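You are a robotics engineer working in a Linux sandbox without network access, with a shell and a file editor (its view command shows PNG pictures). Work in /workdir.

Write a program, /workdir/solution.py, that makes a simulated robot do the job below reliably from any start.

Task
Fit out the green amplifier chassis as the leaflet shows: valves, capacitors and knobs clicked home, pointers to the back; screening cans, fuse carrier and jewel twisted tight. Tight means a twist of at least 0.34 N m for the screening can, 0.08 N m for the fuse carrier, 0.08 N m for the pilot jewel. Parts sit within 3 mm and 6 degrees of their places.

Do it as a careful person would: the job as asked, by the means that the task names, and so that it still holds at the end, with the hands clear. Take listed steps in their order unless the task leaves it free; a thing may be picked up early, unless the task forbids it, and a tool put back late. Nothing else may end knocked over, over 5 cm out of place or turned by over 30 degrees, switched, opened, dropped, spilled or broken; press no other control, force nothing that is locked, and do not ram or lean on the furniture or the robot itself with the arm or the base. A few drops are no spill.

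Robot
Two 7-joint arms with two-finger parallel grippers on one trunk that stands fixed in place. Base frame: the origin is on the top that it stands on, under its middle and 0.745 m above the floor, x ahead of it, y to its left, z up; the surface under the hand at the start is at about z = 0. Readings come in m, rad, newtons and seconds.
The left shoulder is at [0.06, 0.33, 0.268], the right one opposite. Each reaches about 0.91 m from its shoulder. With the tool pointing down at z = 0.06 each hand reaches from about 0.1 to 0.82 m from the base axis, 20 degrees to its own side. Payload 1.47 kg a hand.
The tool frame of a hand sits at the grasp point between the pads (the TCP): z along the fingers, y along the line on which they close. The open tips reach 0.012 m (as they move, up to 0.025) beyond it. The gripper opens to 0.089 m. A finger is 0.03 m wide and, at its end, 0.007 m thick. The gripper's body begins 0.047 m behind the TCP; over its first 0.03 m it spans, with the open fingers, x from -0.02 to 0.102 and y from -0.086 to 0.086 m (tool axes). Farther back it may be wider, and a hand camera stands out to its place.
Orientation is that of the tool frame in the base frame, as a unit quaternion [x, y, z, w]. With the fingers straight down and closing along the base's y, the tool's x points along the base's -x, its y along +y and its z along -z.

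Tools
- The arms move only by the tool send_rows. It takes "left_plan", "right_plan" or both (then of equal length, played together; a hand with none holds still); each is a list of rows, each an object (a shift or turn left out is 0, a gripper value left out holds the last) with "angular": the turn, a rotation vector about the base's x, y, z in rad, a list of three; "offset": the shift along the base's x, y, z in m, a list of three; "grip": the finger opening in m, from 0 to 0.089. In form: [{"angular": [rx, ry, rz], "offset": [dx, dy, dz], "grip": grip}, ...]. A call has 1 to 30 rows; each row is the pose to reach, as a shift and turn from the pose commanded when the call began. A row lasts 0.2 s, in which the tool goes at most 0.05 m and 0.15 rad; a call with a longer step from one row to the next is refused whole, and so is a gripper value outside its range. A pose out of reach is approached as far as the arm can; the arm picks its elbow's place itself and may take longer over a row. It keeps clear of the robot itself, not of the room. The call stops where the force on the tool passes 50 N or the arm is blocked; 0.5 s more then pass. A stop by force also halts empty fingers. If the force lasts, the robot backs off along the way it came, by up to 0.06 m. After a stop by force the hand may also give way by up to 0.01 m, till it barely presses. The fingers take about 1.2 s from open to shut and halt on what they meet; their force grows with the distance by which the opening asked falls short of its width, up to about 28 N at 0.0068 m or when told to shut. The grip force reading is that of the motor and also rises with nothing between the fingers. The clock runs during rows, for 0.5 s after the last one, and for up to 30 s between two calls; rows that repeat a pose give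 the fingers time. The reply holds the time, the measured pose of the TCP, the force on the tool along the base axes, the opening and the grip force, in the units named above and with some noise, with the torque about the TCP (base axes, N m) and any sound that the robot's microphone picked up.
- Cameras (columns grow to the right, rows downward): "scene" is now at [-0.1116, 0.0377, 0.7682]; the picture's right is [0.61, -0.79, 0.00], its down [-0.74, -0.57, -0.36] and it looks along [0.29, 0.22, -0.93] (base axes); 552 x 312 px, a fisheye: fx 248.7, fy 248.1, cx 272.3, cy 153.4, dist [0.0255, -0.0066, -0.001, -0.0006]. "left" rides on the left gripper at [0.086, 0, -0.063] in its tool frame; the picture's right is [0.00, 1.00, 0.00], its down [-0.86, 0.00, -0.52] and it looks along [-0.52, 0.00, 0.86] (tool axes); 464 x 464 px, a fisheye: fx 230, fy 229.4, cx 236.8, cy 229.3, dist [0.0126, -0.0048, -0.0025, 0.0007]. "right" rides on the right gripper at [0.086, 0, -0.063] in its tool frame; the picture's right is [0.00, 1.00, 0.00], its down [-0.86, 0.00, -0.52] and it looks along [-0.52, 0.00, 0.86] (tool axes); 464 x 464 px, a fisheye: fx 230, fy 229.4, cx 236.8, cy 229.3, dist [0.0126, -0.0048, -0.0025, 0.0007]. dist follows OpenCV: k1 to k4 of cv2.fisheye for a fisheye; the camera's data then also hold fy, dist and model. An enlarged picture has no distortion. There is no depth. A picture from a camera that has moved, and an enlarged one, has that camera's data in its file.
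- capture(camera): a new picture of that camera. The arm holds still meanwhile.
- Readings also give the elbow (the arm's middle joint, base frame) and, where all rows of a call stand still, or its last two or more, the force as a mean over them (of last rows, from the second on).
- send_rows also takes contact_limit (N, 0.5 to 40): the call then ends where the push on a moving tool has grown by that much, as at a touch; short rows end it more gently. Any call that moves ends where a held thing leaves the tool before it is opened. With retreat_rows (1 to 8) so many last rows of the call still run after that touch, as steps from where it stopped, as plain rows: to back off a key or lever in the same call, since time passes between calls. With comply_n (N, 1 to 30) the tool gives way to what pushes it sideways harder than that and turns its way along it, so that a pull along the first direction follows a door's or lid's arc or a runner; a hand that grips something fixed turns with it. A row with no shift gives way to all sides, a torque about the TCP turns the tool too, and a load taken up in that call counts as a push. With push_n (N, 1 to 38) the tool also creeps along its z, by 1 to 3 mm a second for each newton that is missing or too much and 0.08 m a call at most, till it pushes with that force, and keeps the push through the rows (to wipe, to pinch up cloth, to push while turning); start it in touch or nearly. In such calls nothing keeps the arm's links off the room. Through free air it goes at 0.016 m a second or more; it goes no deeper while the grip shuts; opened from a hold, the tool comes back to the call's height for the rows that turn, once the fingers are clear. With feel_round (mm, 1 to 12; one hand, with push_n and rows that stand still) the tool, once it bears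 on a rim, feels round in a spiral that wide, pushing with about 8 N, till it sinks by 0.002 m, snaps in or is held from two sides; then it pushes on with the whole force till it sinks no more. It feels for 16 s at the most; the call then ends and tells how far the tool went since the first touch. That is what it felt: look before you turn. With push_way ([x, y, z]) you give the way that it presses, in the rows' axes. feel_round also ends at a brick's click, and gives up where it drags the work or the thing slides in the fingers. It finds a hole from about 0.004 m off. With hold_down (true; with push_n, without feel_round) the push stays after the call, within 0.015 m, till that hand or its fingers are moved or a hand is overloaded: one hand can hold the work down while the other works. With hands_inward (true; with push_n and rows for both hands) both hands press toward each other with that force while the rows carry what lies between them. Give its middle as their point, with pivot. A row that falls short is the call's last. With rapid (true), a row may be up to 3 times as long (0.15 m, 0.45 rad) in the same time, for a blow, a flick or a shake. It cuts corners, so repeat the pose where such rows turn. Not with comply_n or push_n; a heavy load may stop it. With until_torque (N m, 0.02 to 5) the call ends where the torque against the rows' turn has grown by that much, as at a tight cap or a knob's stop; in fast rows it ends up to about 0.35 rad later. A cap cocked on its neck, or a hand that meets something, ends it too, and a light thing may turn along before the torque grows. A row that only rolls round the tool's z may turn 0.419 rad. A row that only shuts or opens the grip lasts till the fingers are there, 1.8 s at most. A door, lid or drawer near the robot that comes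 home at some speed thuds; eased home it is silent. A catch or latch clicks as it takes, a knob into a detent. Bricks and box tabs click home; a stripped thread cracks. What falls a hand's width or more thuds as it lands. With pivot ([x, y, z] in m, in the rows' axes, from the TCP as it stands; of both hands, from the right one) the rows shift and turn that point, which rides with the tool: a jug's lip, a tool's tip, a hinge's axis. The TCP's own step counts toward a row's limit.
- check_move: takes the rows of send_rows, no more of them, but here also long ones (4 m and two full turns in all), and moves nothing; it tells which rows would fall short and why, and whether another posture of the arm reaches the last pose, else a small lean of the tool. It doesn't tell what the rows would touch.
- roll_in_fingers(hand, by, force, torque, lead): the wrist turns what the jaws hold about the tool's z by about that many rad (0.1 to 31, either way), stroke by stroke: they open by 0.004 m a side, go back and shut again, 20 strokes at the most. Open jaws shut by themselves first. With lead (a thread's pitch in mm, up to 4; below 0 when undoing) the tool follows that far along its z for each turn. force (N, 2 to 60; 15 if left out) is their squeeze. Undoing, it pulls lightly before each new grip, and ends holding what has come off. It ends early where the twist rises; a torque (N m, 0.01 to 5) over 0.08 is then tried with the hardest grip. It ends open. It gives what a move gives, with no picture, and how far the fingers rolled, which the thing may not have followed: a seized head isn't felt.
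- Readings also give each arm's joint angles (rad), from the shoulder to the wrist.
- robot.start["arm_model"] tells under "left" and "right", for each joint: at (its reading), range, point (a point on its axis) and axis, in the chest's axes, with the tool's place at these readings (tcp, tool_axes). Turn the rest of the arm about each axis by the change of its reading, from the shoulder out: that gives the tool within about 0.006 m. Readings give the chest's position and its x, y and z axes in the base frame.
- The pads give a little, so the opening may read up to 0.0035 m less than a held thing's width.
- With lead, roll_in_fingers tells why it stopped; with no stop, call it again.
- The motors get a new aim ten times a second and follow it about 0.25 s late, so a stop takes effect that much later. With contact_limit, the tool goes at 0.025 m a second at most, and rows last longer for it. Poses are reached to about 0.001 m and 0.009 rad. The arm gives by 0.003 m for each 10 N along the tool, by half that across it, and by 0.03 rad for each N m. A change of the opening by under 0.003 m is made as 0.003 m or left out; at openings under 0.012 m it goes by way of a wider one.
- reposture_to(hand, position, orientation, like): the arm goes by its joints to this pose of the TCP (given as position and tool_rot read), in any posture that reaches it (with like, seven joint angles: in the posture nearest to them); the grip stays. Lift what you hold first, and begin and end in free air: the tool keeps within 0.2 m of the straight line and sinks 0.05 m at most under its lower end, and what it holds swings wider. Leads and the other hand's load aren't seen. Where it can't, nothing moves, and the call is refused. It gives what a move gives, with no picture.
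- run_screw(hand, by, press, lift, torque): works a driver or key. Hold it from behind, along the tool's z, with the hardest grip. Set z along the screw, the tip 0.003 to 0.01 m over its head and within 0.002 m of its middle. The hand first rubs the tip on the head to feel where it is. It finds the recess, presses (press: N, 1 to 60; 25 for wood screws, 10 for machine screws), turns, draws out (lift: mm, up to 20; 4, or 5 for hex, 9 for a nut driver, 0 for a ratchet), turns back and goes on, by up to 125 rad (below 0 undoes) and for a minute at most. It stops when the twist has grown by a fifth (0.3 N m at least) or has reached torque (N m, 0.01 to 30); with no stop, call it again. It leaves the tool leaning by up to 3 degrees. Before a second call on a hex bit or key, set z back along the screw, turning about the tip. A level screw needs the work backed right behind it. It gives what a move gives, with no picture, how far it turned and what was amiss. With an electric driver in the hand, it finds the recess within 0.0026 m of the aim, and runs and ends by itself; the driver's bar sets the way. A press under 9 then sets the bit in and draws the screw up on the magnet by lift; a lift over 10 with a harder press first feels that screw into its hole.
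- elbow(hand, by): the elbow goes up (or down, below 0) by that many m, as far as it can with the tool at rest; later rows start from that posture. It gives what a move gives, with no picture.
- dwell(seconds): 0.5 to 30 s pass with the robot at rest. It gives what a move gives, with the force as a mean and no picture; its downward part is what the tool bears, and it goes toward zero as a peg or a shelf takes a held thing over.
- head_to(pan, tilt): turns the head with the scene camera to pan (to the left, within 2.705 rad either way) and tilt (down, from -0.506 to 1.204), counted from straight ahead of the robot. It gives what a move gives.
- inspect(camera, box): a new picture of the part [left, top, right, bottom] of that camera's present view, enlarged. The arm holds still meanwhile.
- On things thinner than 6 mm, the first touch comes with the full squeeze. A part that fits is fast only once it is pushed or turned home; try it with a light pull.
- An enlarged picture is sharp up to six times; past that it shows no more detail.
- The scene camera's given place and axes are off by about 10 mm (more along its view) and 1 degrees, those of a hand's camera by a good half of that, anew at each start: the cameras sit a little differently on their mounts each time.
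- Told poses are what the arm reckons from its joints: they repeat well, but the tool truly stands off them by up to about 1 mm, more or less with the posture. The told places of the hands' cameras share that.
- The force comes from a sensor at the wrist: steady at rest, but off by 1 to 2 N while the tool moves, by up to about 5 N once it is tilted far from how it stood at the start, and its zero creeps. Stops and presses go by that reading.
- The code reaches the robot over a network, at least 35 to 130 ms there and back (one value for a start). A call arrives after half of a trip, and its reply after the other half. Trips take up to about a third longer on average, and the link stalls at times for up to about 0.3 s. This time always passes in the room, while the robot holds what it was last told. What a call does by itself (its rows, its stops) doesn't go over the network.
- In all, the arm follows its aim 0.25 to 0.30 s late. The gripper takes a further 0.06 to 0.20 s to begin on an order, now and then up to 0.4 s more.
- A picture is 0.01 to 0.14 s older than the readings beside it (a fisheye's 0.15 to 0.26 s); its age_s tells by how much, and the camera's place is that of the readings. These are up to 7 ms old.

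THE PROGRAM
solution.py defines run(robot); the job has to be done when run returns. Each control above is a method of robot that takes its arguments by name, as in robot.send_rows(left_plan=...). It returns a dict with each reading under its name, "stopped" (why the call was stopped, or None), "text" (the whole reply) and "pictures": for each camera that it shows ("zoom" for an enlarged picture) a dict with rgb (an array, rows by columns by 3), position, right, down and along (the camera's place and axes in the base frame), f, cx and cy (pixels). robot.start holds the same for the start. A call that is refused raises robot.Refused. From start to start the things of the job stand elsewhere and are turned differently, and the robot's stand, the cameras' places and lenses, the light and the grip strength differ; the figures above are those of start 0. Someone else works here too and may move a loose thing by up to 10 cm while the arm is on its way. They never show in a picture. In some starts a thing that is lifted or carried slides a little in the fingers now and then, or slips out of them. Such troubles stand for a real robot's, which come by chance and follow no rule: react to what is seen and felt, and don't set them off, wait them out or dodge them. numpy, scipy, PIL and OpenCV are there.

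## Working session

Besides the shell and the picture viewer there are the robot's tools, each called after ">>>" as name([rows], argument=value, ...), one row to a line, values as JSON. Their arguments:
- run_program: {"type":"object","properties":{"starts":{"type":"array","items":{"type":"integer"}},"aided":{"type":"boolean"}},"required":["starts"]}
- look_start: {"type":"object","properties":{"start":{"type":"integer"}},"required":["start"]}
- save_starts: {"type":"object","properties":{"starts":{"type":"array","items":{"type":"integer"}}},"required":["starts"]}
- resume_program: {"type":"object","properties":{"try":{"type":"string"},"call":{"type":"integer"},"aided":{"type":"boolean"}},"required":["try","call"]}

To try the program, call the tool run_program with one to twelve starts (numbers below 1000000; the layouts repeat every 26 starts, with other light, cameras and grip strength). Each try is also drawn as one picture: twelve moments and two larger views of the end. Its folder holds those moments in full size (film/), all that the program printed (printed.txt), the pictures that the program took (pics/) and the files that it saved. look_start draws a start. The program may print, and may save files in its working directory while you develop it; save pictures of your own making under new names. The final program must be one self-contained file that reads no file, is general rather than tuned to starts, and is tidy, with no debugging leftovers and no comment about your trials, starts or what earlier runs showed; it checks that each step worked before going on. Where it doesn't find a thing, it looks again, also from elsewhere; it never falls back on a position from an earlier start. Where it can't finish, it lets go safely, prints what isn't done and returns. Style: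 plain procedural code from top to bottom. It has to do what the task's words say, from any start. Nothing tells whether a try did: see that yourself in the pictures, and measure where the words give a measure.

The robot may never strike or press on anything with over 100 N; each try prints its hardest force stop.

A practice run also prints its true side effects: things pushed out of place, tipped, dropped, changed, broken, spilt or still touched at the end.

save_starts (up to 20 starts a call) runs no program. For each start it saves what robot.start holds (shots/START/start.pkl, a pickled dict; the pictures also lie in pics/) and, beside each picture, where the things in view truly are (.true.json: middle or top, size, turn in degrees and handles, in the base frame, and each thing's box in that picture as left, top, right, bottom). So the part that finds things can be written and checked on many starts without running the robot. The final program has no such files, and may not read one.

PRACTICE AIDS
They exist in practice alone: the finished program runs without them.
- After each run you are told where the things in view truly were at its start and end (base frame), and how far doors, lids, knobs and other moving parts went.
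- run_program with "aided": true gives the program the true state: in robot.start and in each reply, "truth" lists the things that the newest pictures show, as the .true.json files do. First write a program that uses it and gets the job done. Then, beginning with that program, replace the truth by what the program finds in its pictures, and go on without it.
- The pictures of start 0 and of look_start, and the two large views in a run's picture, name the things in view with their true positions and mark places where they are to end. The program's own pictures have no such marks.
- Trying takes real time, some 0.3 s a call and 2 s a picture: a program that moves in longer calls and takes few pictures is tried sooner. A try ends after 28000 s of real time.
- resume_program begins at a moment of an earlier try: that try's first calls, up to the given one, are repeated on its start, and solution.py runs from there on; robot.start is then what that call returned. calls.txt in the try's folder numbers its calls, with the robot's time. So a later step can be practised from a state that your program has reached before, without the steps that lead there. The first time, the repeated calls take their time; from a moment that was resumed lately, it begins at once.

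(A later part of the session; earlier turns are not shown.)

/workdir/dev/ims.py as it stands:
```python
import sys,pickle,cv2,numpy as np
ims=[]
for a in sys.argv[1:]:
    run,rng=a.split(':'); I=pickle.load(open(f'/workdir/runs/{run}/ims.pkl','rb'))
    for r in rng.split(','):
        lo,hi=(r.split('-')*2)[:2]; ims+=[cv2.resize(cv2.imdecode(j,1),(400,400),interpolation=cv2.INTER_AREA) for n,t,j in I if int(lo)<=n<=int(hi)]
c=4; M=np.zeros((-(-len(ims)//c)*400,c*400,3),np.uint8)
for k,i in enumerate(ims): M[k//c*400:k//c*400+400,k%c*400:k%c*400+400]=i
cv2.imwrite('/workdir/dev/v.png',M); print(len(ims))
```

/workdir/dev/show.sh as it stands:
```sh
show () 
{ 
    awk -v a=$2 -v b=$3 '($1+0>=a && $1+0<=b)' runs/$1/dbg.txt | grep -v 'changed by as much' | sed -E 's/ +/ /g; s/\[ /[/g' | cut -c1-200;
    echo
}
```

View /workdir/dev/v.png

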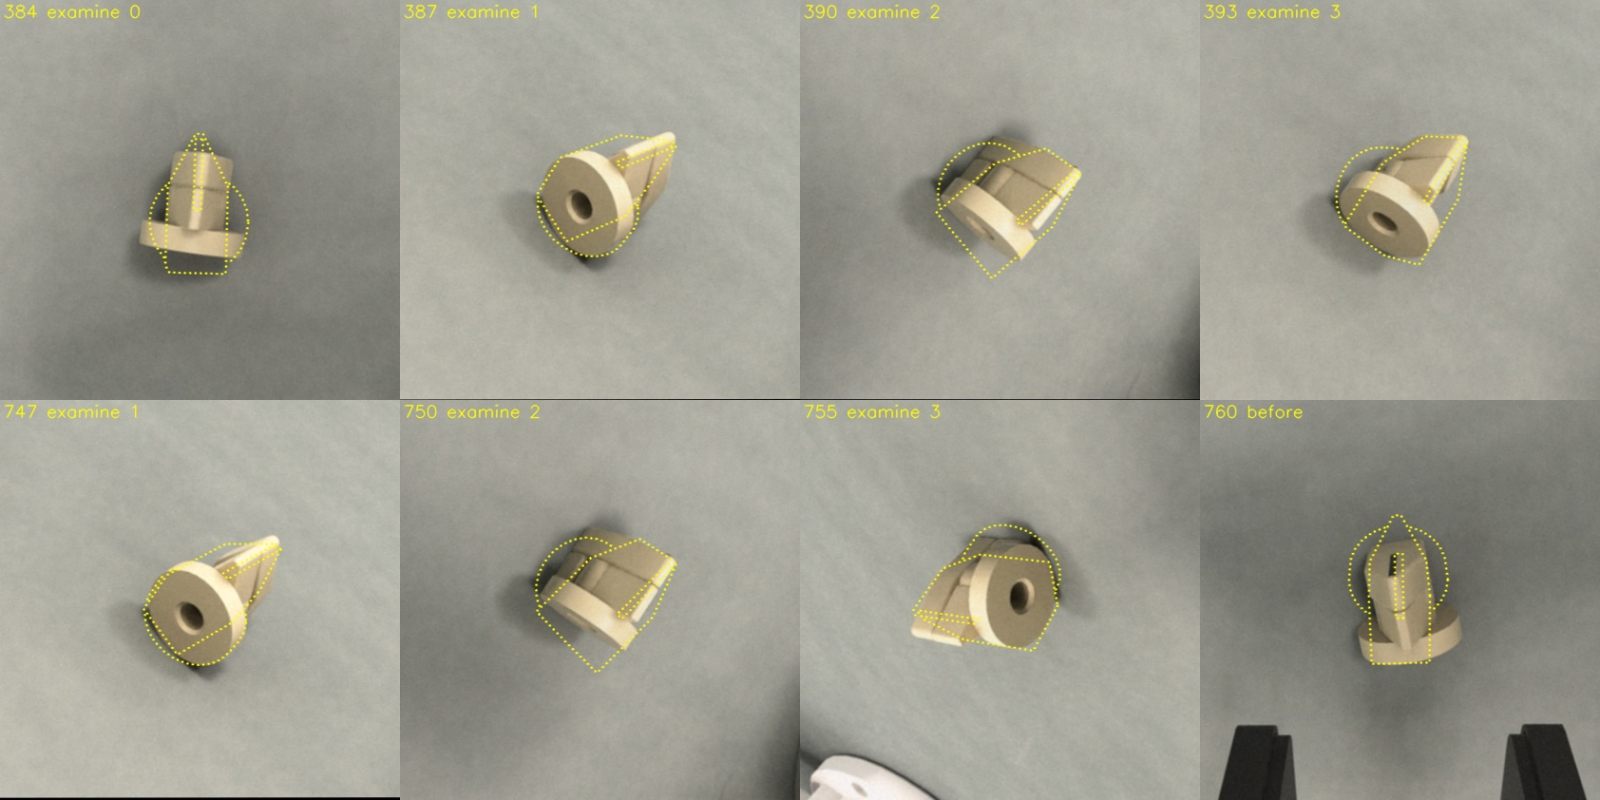

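```bash
cd /workdir; . dev/show.sh; grep -E 'can \[-?[0-9]+\. +1[3-7][0-9]\.|gripped|pick failed|push' runs/038_start122/dbg.txt | awk '$1<240 || ($1>660 && $1<700) || $1>1240' | cut -c1-170 | head -50; python3 dev/ims.py 038_start122:205-232,670-690 >/dev/null; cp dev/v.png dev/v1.png;  python3 dev/ims.py 038_start114:305-338 > /dev/null; show 038_start114 300 345 | cut -c1-170
```

```text
 163  189.0   examine 0 can [-45. 150.  19.] sc 6949 col 2.28 sh 0.91 err [0.3 1.3 5.1] tilt 90/90 vote 0.0
 166  192.9   examine 1 can [-44. 149.  15.] sc 13454 col 2.27 sh 0.94 err [-0.4  0.7  0.6] tilt 90/90 vote 2.2
 209  258.8   rest plan can [-44. 149.  15.] cost 3.9 -> [-180. -250.   15.] [-0.7 -0.7  0. ]
 213  274.3   before can [-44. 149.  15.] sc 5271 col 1.41 sh 0.98 err [-0.2  1.   0.6] tilt 90/90 shift [0.1 0.2 0. ]
 215  280.0   gripped 73.8 of 69.5 [0.0, 0.0, 0.0] off [-0.22  0.11  0.15]
 216  281.2   pick failed [-0.22  0.21  0.05] [-0.1, -0.1, -0.2]
 220  286.5   examine 0 can [-44. 150.  18.] sc 7039 col 2.25 sh 0.90 err [0.3 0.9 3.9] tilt 91/90 vote 0.0
 224  292.1   examine 1 can [-44. 150.  15.] sc 13458 col 2.17 sh 0.96 err [-0.2  0.5  0.6] tilt 90/90 vote 2.4
 224  292.1   rest plan can [-44. 150.  15.] cost 4.5 -> [-180. -230.   15.] [ 0.4 -0.9  0. ]
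 228  303.8   before can [-44. 150.  15.] sc 8026 col 2.62 sh 0.99 err [-0.   0.4  0.7] tilt 90/90 shift [ 0.2 -0.1  0.1]
 230  309.4   gripped 0.0 of 29.0 [0.2, -0.7, 0.9] off [-0.26  0.02  0.43]
 231  311.0   pick failed [-0.16  0.22 -0.67] [0.2, -0.2, -0.5]
 235  315.1   examine 0 can [-57. 153.  15.] sc 6835 col 2.21 sh 0.93 err [-0.1  0.7 -0.4] tilt 90/90 vote 0.0
 239  320.5   examine 1 can [-57. 153.  15.] sc 12732 col 2.03 sh 0.94 err [-0.1  0.6 -0.4] tilt 90/90 vote 1.9
 666 1173.9   gripped for the twist 28.7 of 29.6 [0.8, 0.1, -0.1] [ 0.21 -0.27  0.18  2.56  0.06  0.85 -1.05]
 672 1180.3   rest plan can [-57. 153.  15.] cost 5.4 -> [340.  70.  27.] [-0.9 -0.4  0. ]
 677 1192.6   before can [-57. 153.  15.] sc 7668 col 2.52 sh 0.97 err [ 0.3  0.5 -0.3] tilt 90/90 shift [ 0.4 -0.2  0.1]
 679 1198.1   gripped 0.0 of 29.0 [0.4, 0.5, 0.5] off [-0.3   0.36  0.33]
 680 1199.7   pick failed [-0.6  -0.14 -0.57] [0.0, -0.1, -0.8]
 684 1203.8   examine 0 can [-67. 151.  18.] sc 7275 col 2.38 sh 0.93 err [-0.1  1.3  3.7] tilt 90/90 vote 0.0
 687 1208.9   examine 1 can [-66. 151.  15.] sc 13584 col 2.26 sh 0.95 err [-0.5  1.1  0.5] tilt 90/90 vote 1.9
1245 1918.3   push plan can [-66. 151.  15.] [-50.   1.   0.] [[1.0, -0.0, 0.0], [-0.0, -1.0, 0.0], [0.0, 0.0, -1.0]]
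1251 1946.8   pushed [-54.   0.  -1.] [-0.4, 0.9, -0.1]
1256 1951.7   examine 0 can [-117.  152.   19.] sc 7215 col 2.37 sh 0.85 err [-0.1  2.1  5.2] tilt 91/90 vote 0.0
1259 1955.4   examine 1 can [-116.  152.   15.] sc 13427 col 2.24 sh 0.93 err [-1.   1.3  0.6] tilt 90/90 vote 2.0
1259 1955.4   rest plan can [-116.  152.   15.] cost 3.6 -> [300.  70.  47.] [-0.  0.  1.]
1264 1965.0   before can [-117.  152.   15.] sc 3863 col 1.32 sh 0.92 err [-0.1  1.6  0.6] tilt 90/90 shift [ 0.9  0.2 -0. ]
1266 1969.9   gripped 28.3 of 29.1 [-1.1, 1.6, 1.1] off [-0.85  0.46  0.46]
1289 2009.3   gripped 28.7 of 29.2 [-0.4, 1.0, 0.2] off [-0.5  -0.11  0.1 ]
1306 2038.2   gripped for the twist 28.7 of 29.6 [-1.5, 1.2, 0.2] [ 0.33 -0.33  0.18  2.62  0.07  0.84 -1.11]
1313 2051.7   gripped for the twist 28.7 of 29.6 [0.1, 0.9, 0.3] [ 0.31 -0.33  0.2   2.62  0.09  0.85 -1.13]
1326 2074.6   gripped 31.1 of 30.1 [-0.6, 1.6, 1.0] off [-0.04  0.12 -0.37]
1347 2109.7   gripped 30.8 of 30.1 [-0.9, 1.7, 0.8] off [ 0.1   0.17 -0.02]
1368 2146.3   gripped 30.4 of 30.2 [-0.6, 0.0, -0.5] off [ 0.04  0.74 -0.63]
1388 2177.6   gripped 30.4 of 30.2 [0.3, 0.1, -0.2] off [0.14 0.35 0.06]
 300 440.4 press 26 at [32.1 -61.1 64.7] [-6.1, -0.2, 26.2] heard: snap
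 302 443.1 STEP knob (-16, -62) ref 0 cpu 138
 302 443.1 rest plan knob [416. 7. 10.] cost 2.3 -> [460. 30. 15.] [-0.4 -0.4 0.8]
 308 453.2 before knob [416. 7. 10.] sc 3770 col 2.94 sh 0.99 err [-0.3 0.4 0.7] tilt 100/100 shift [-0.5 -0.2 0. ]
 310 458.9 gripped 23.7 of 29.4 [0.1, -0.2, 3.3] off [-0.49 -0.15 0.7 ]
 311 459.9 pick failed [-0.59 0.05 -0.3 ] [0.5, -0.5, 0.7]
 315 464.2 examine 0 knob [416. 4. 11.] sc 3260 col 2.97 sh 0.98 err [-0.3 0.5 1.4] tilt 99/100
 318 467.8 examine 1 knob [416. 5. 10.] sc 5756 col 2.65 sh 0.94 err [-0.1 0.4 0.5] tilt 100/100
 318 467.8 rest plan knob [416. 5. 10.] cost 2.2 -> [460. 90. 16.] [-0.4 -0.4 0.8]
 322 478.5 before knob [416. 5. 10.] sc 3668 col 2.84 sh 0.98 err [0.2 0.6 0.5] tilt 100/100 shift [0.3 0.2 0. ]
 324 483.8 gripped 13.6 of 28.6 [-0.3, -2.4, 11.9] off [-0.47 -4.65 5.81]
 325 486.2 pick failed [-0.27 -4.85 6.31] [1.2, -0.6, 0.7]
 329 491.1 examine 0 knob [414. -7. 11.] sc 3399 col 2.94 sh 0.98 err [-0.4 0.2 2.4] tilt 107/107
 332 494.6 examine 1 knob [414. -7. 8.] sc 5912 col 2.64 sh 0.97 err [-0.7 0.1 -0.6] tilt 103/107
 332 494.6 rest plan knob [414. -7. 8.] cost 3.6 -> [240. 70. 23.] [-0.7 -0.7 0. ]
 336 501.9 before knob [414. -7. 8.] sc 3637 col 2.99 sh 0.98 err [0. 0.4 -0.6] tilt 103/107 shift [0.8 0.3 0. ]
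 338 507.4 gripped 21.1 of 29.4 [-2.3, -1.6, 10.9] off [-0.4 -2.96 5.34]
 339 509.6 pick failed [-0.1 -3.26 5.24] [0.1, -0.5, 0.8]
 343 514.5 examine 0 knob [414. -10. 11.] sc 3497 col 2.95 sh 0.99 err [-0.2 0.2 2.4] tilt 107/107
```

View /workdir/dev/v1.png

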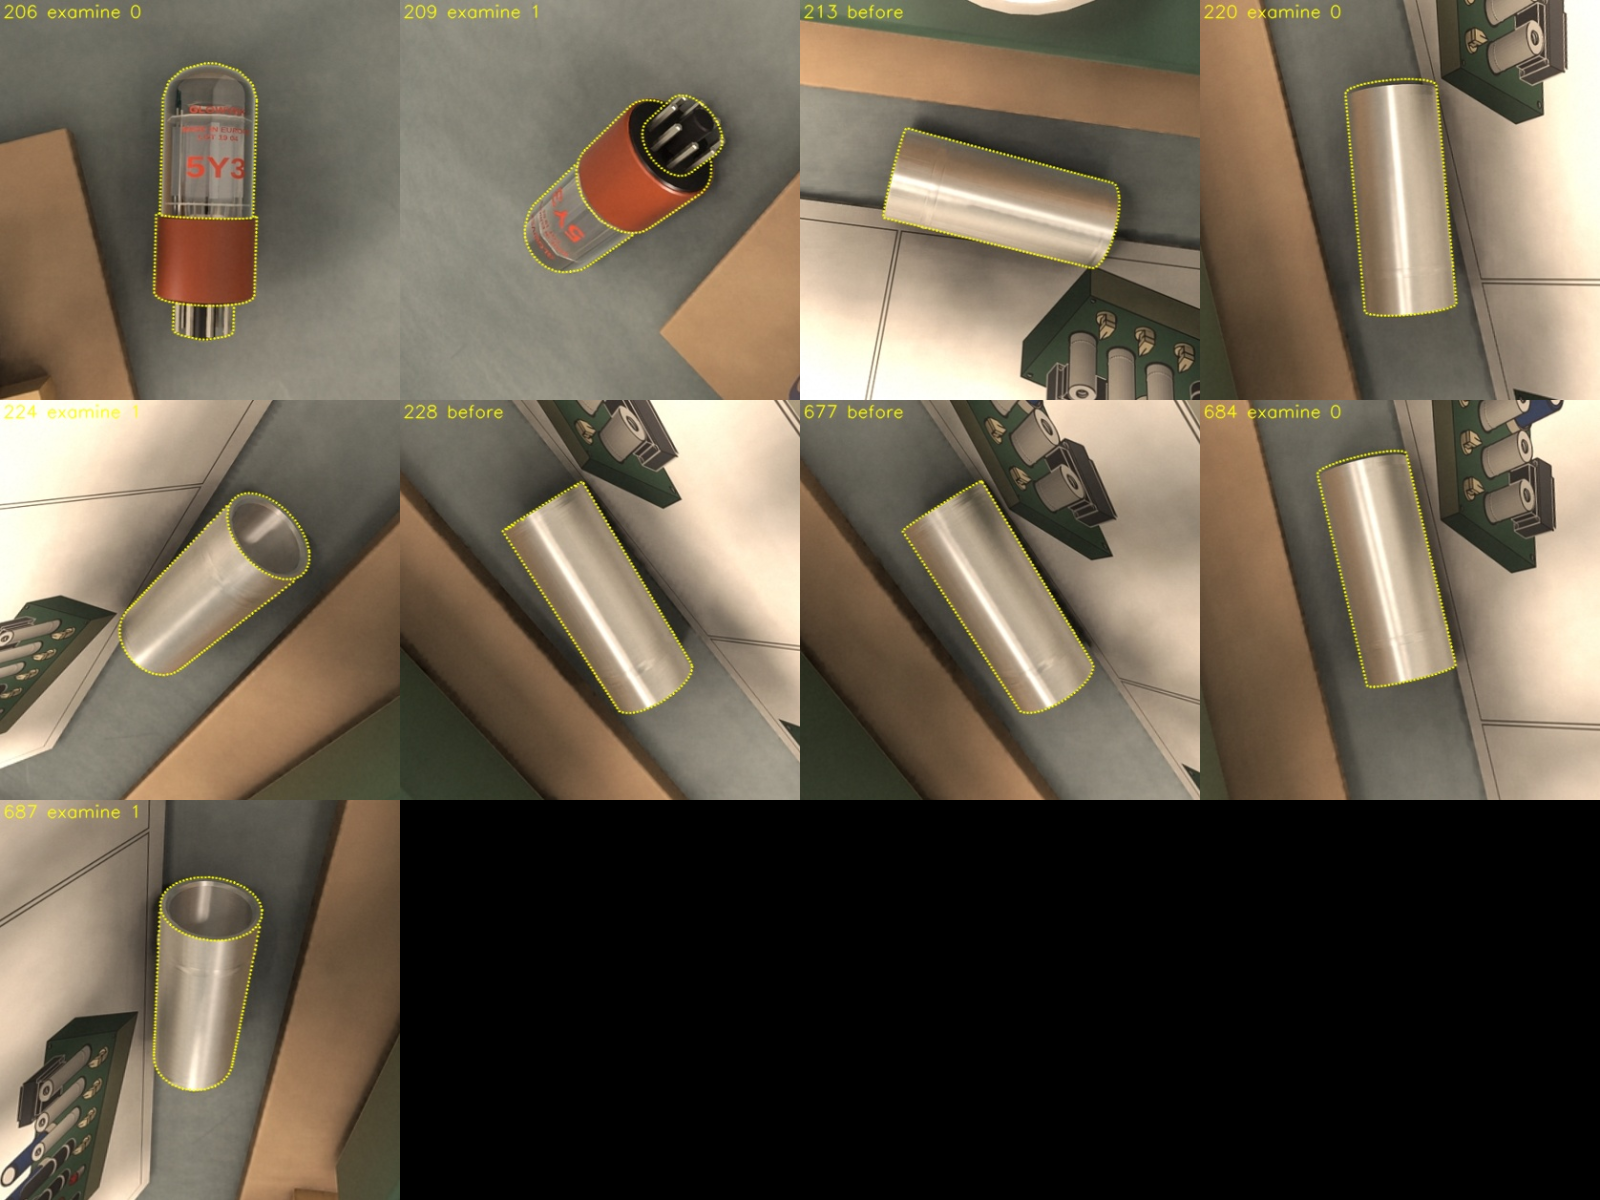

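View /workdir/dev/v.png

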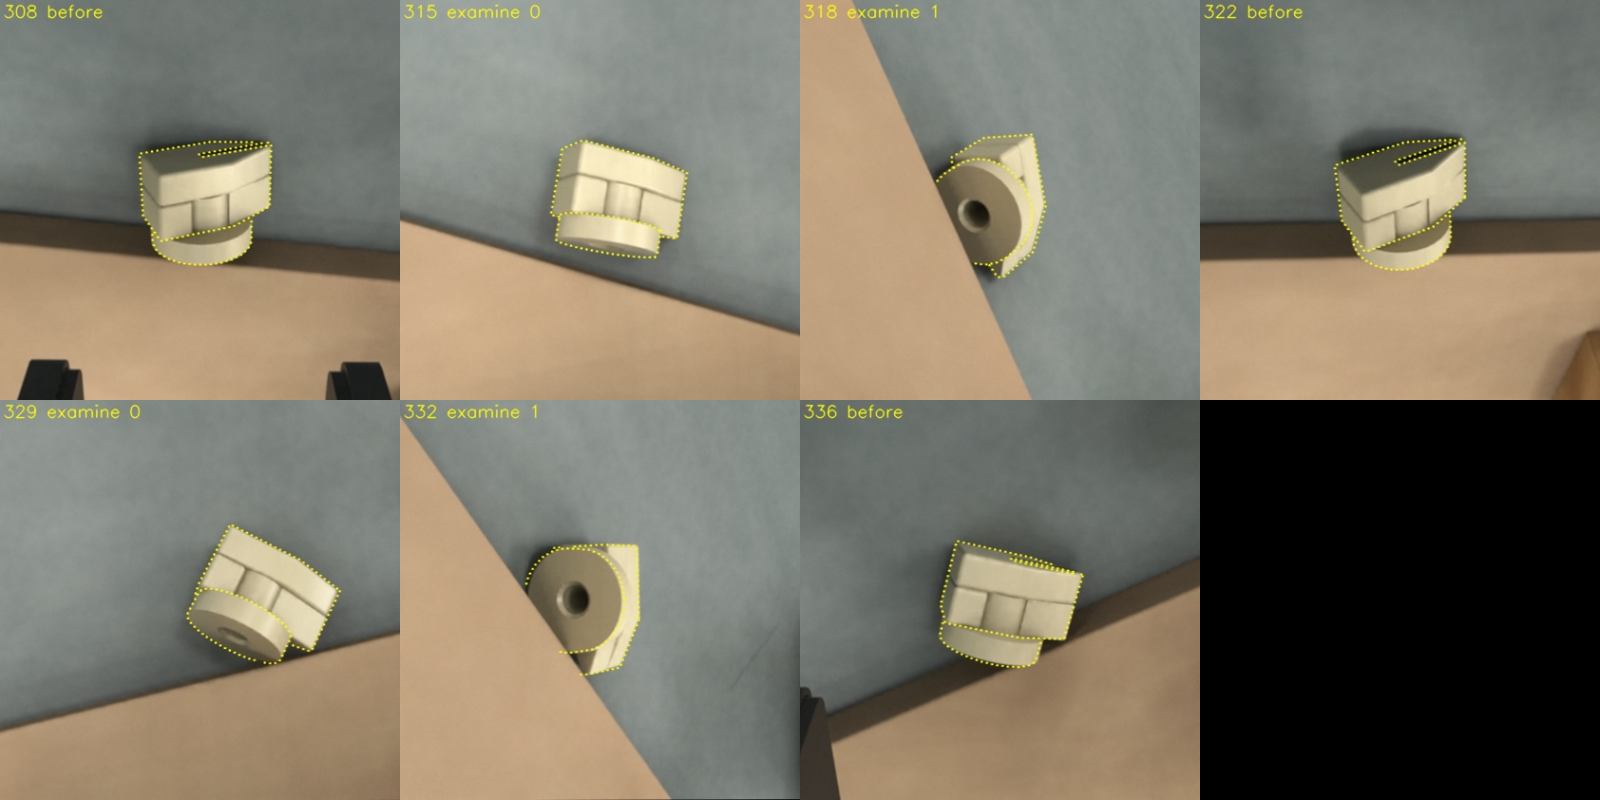

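```bash
cd /workdir; md5sum solution.py dev/solution_037.py; wc -l solution.py; python3 -c "import ast;ast.parse(open('solution.py').read());print('ok')"; grep -n "open(\|truth\|np.load\|imread\|pickle\|\.save" solution.py | head
```

```text
3145fafd0667706d4f2ec11f7e086f90  solution.py
3145fafd0667706d4f2ec11f7e086f90  dev/solution_037.py
2210 solution.py
ok
```

```bash
cd /workdir; grep -n -i "#.*\(trial\|earlier run\|start [0-9]\|debug\|todo\|tried\)" solution.py; grep -n "^import\|^from\|print(" solution.py; sed -n 1,30p solution.py; ls -d */ | head -60
```

```text
10:import cv2
11:import numpy as np
12:from scipy.optimize import least_squares
13:from scipy.sparse.csgraph import dijkstra
14:from scipy.spatial.transform import Rotation
1809:    print('The %s slipped out of the fingers.' % kind)
2184:            print('The robot refused a call:', refusal)
2199:        print('Nothing is done: the chassis was not found.')
2203:        print('Nothing is done: the sockets could not be measured.')
2210:    print('Not done: ' + ', '.join(name_of(*step) for step in undone) if undone else 'All parts are fitted.')
"""Fit out the green amplifier chassis.

The program finds the chassis and parks the right arm. It calibrates the left hand's camera on the
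sockets, surveys the bench and looks at each part from close by. Then it takes the parts in the
leaflet's order: it puts a part down better if it cannot be fitted as it lies, brings it over its
place and pushes or twists it home. All lengths are in metres unless a table says mm. The bench frame
has its origin on the table under the middle of the chassis, x along the row of sockets towards the
small ones and y to the back.
"""
import cv2
import numpy as np
from scipy.optimize import least_squares
from scipy.sparse.csgraph import dijkstra
from scipy.spatial.transform import Rotation

MM = 0.001
UP = np.array([0.0, 0.0, 1.0])
HANDS = ('left', 'right')
NOW = {}            # the robot and its latest readings
BENCH = {}          # the bench frame and the fixed solids round it
PARTS = []          # the parts as last seen, loose or fitted
HELD = {}           # hand -> the part in it, with its pose in the tool frame
MOUNTS = {}         # hand -> where its camera sits in the tool frame
DROPPED = set()     # the kinds of which a part has slipped or come loose, and so may lie among the fittings
BARRED = []         # tool poses that the arm failed to reach or to work from
TRAIL = []          # the postures that the arms have swung through
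RANDOM = np.random.default_rng(1)


# ---------------------------------------------------------------- geometry
__pycache__/
dev/
pics/
runs/
shots/
start0/
```

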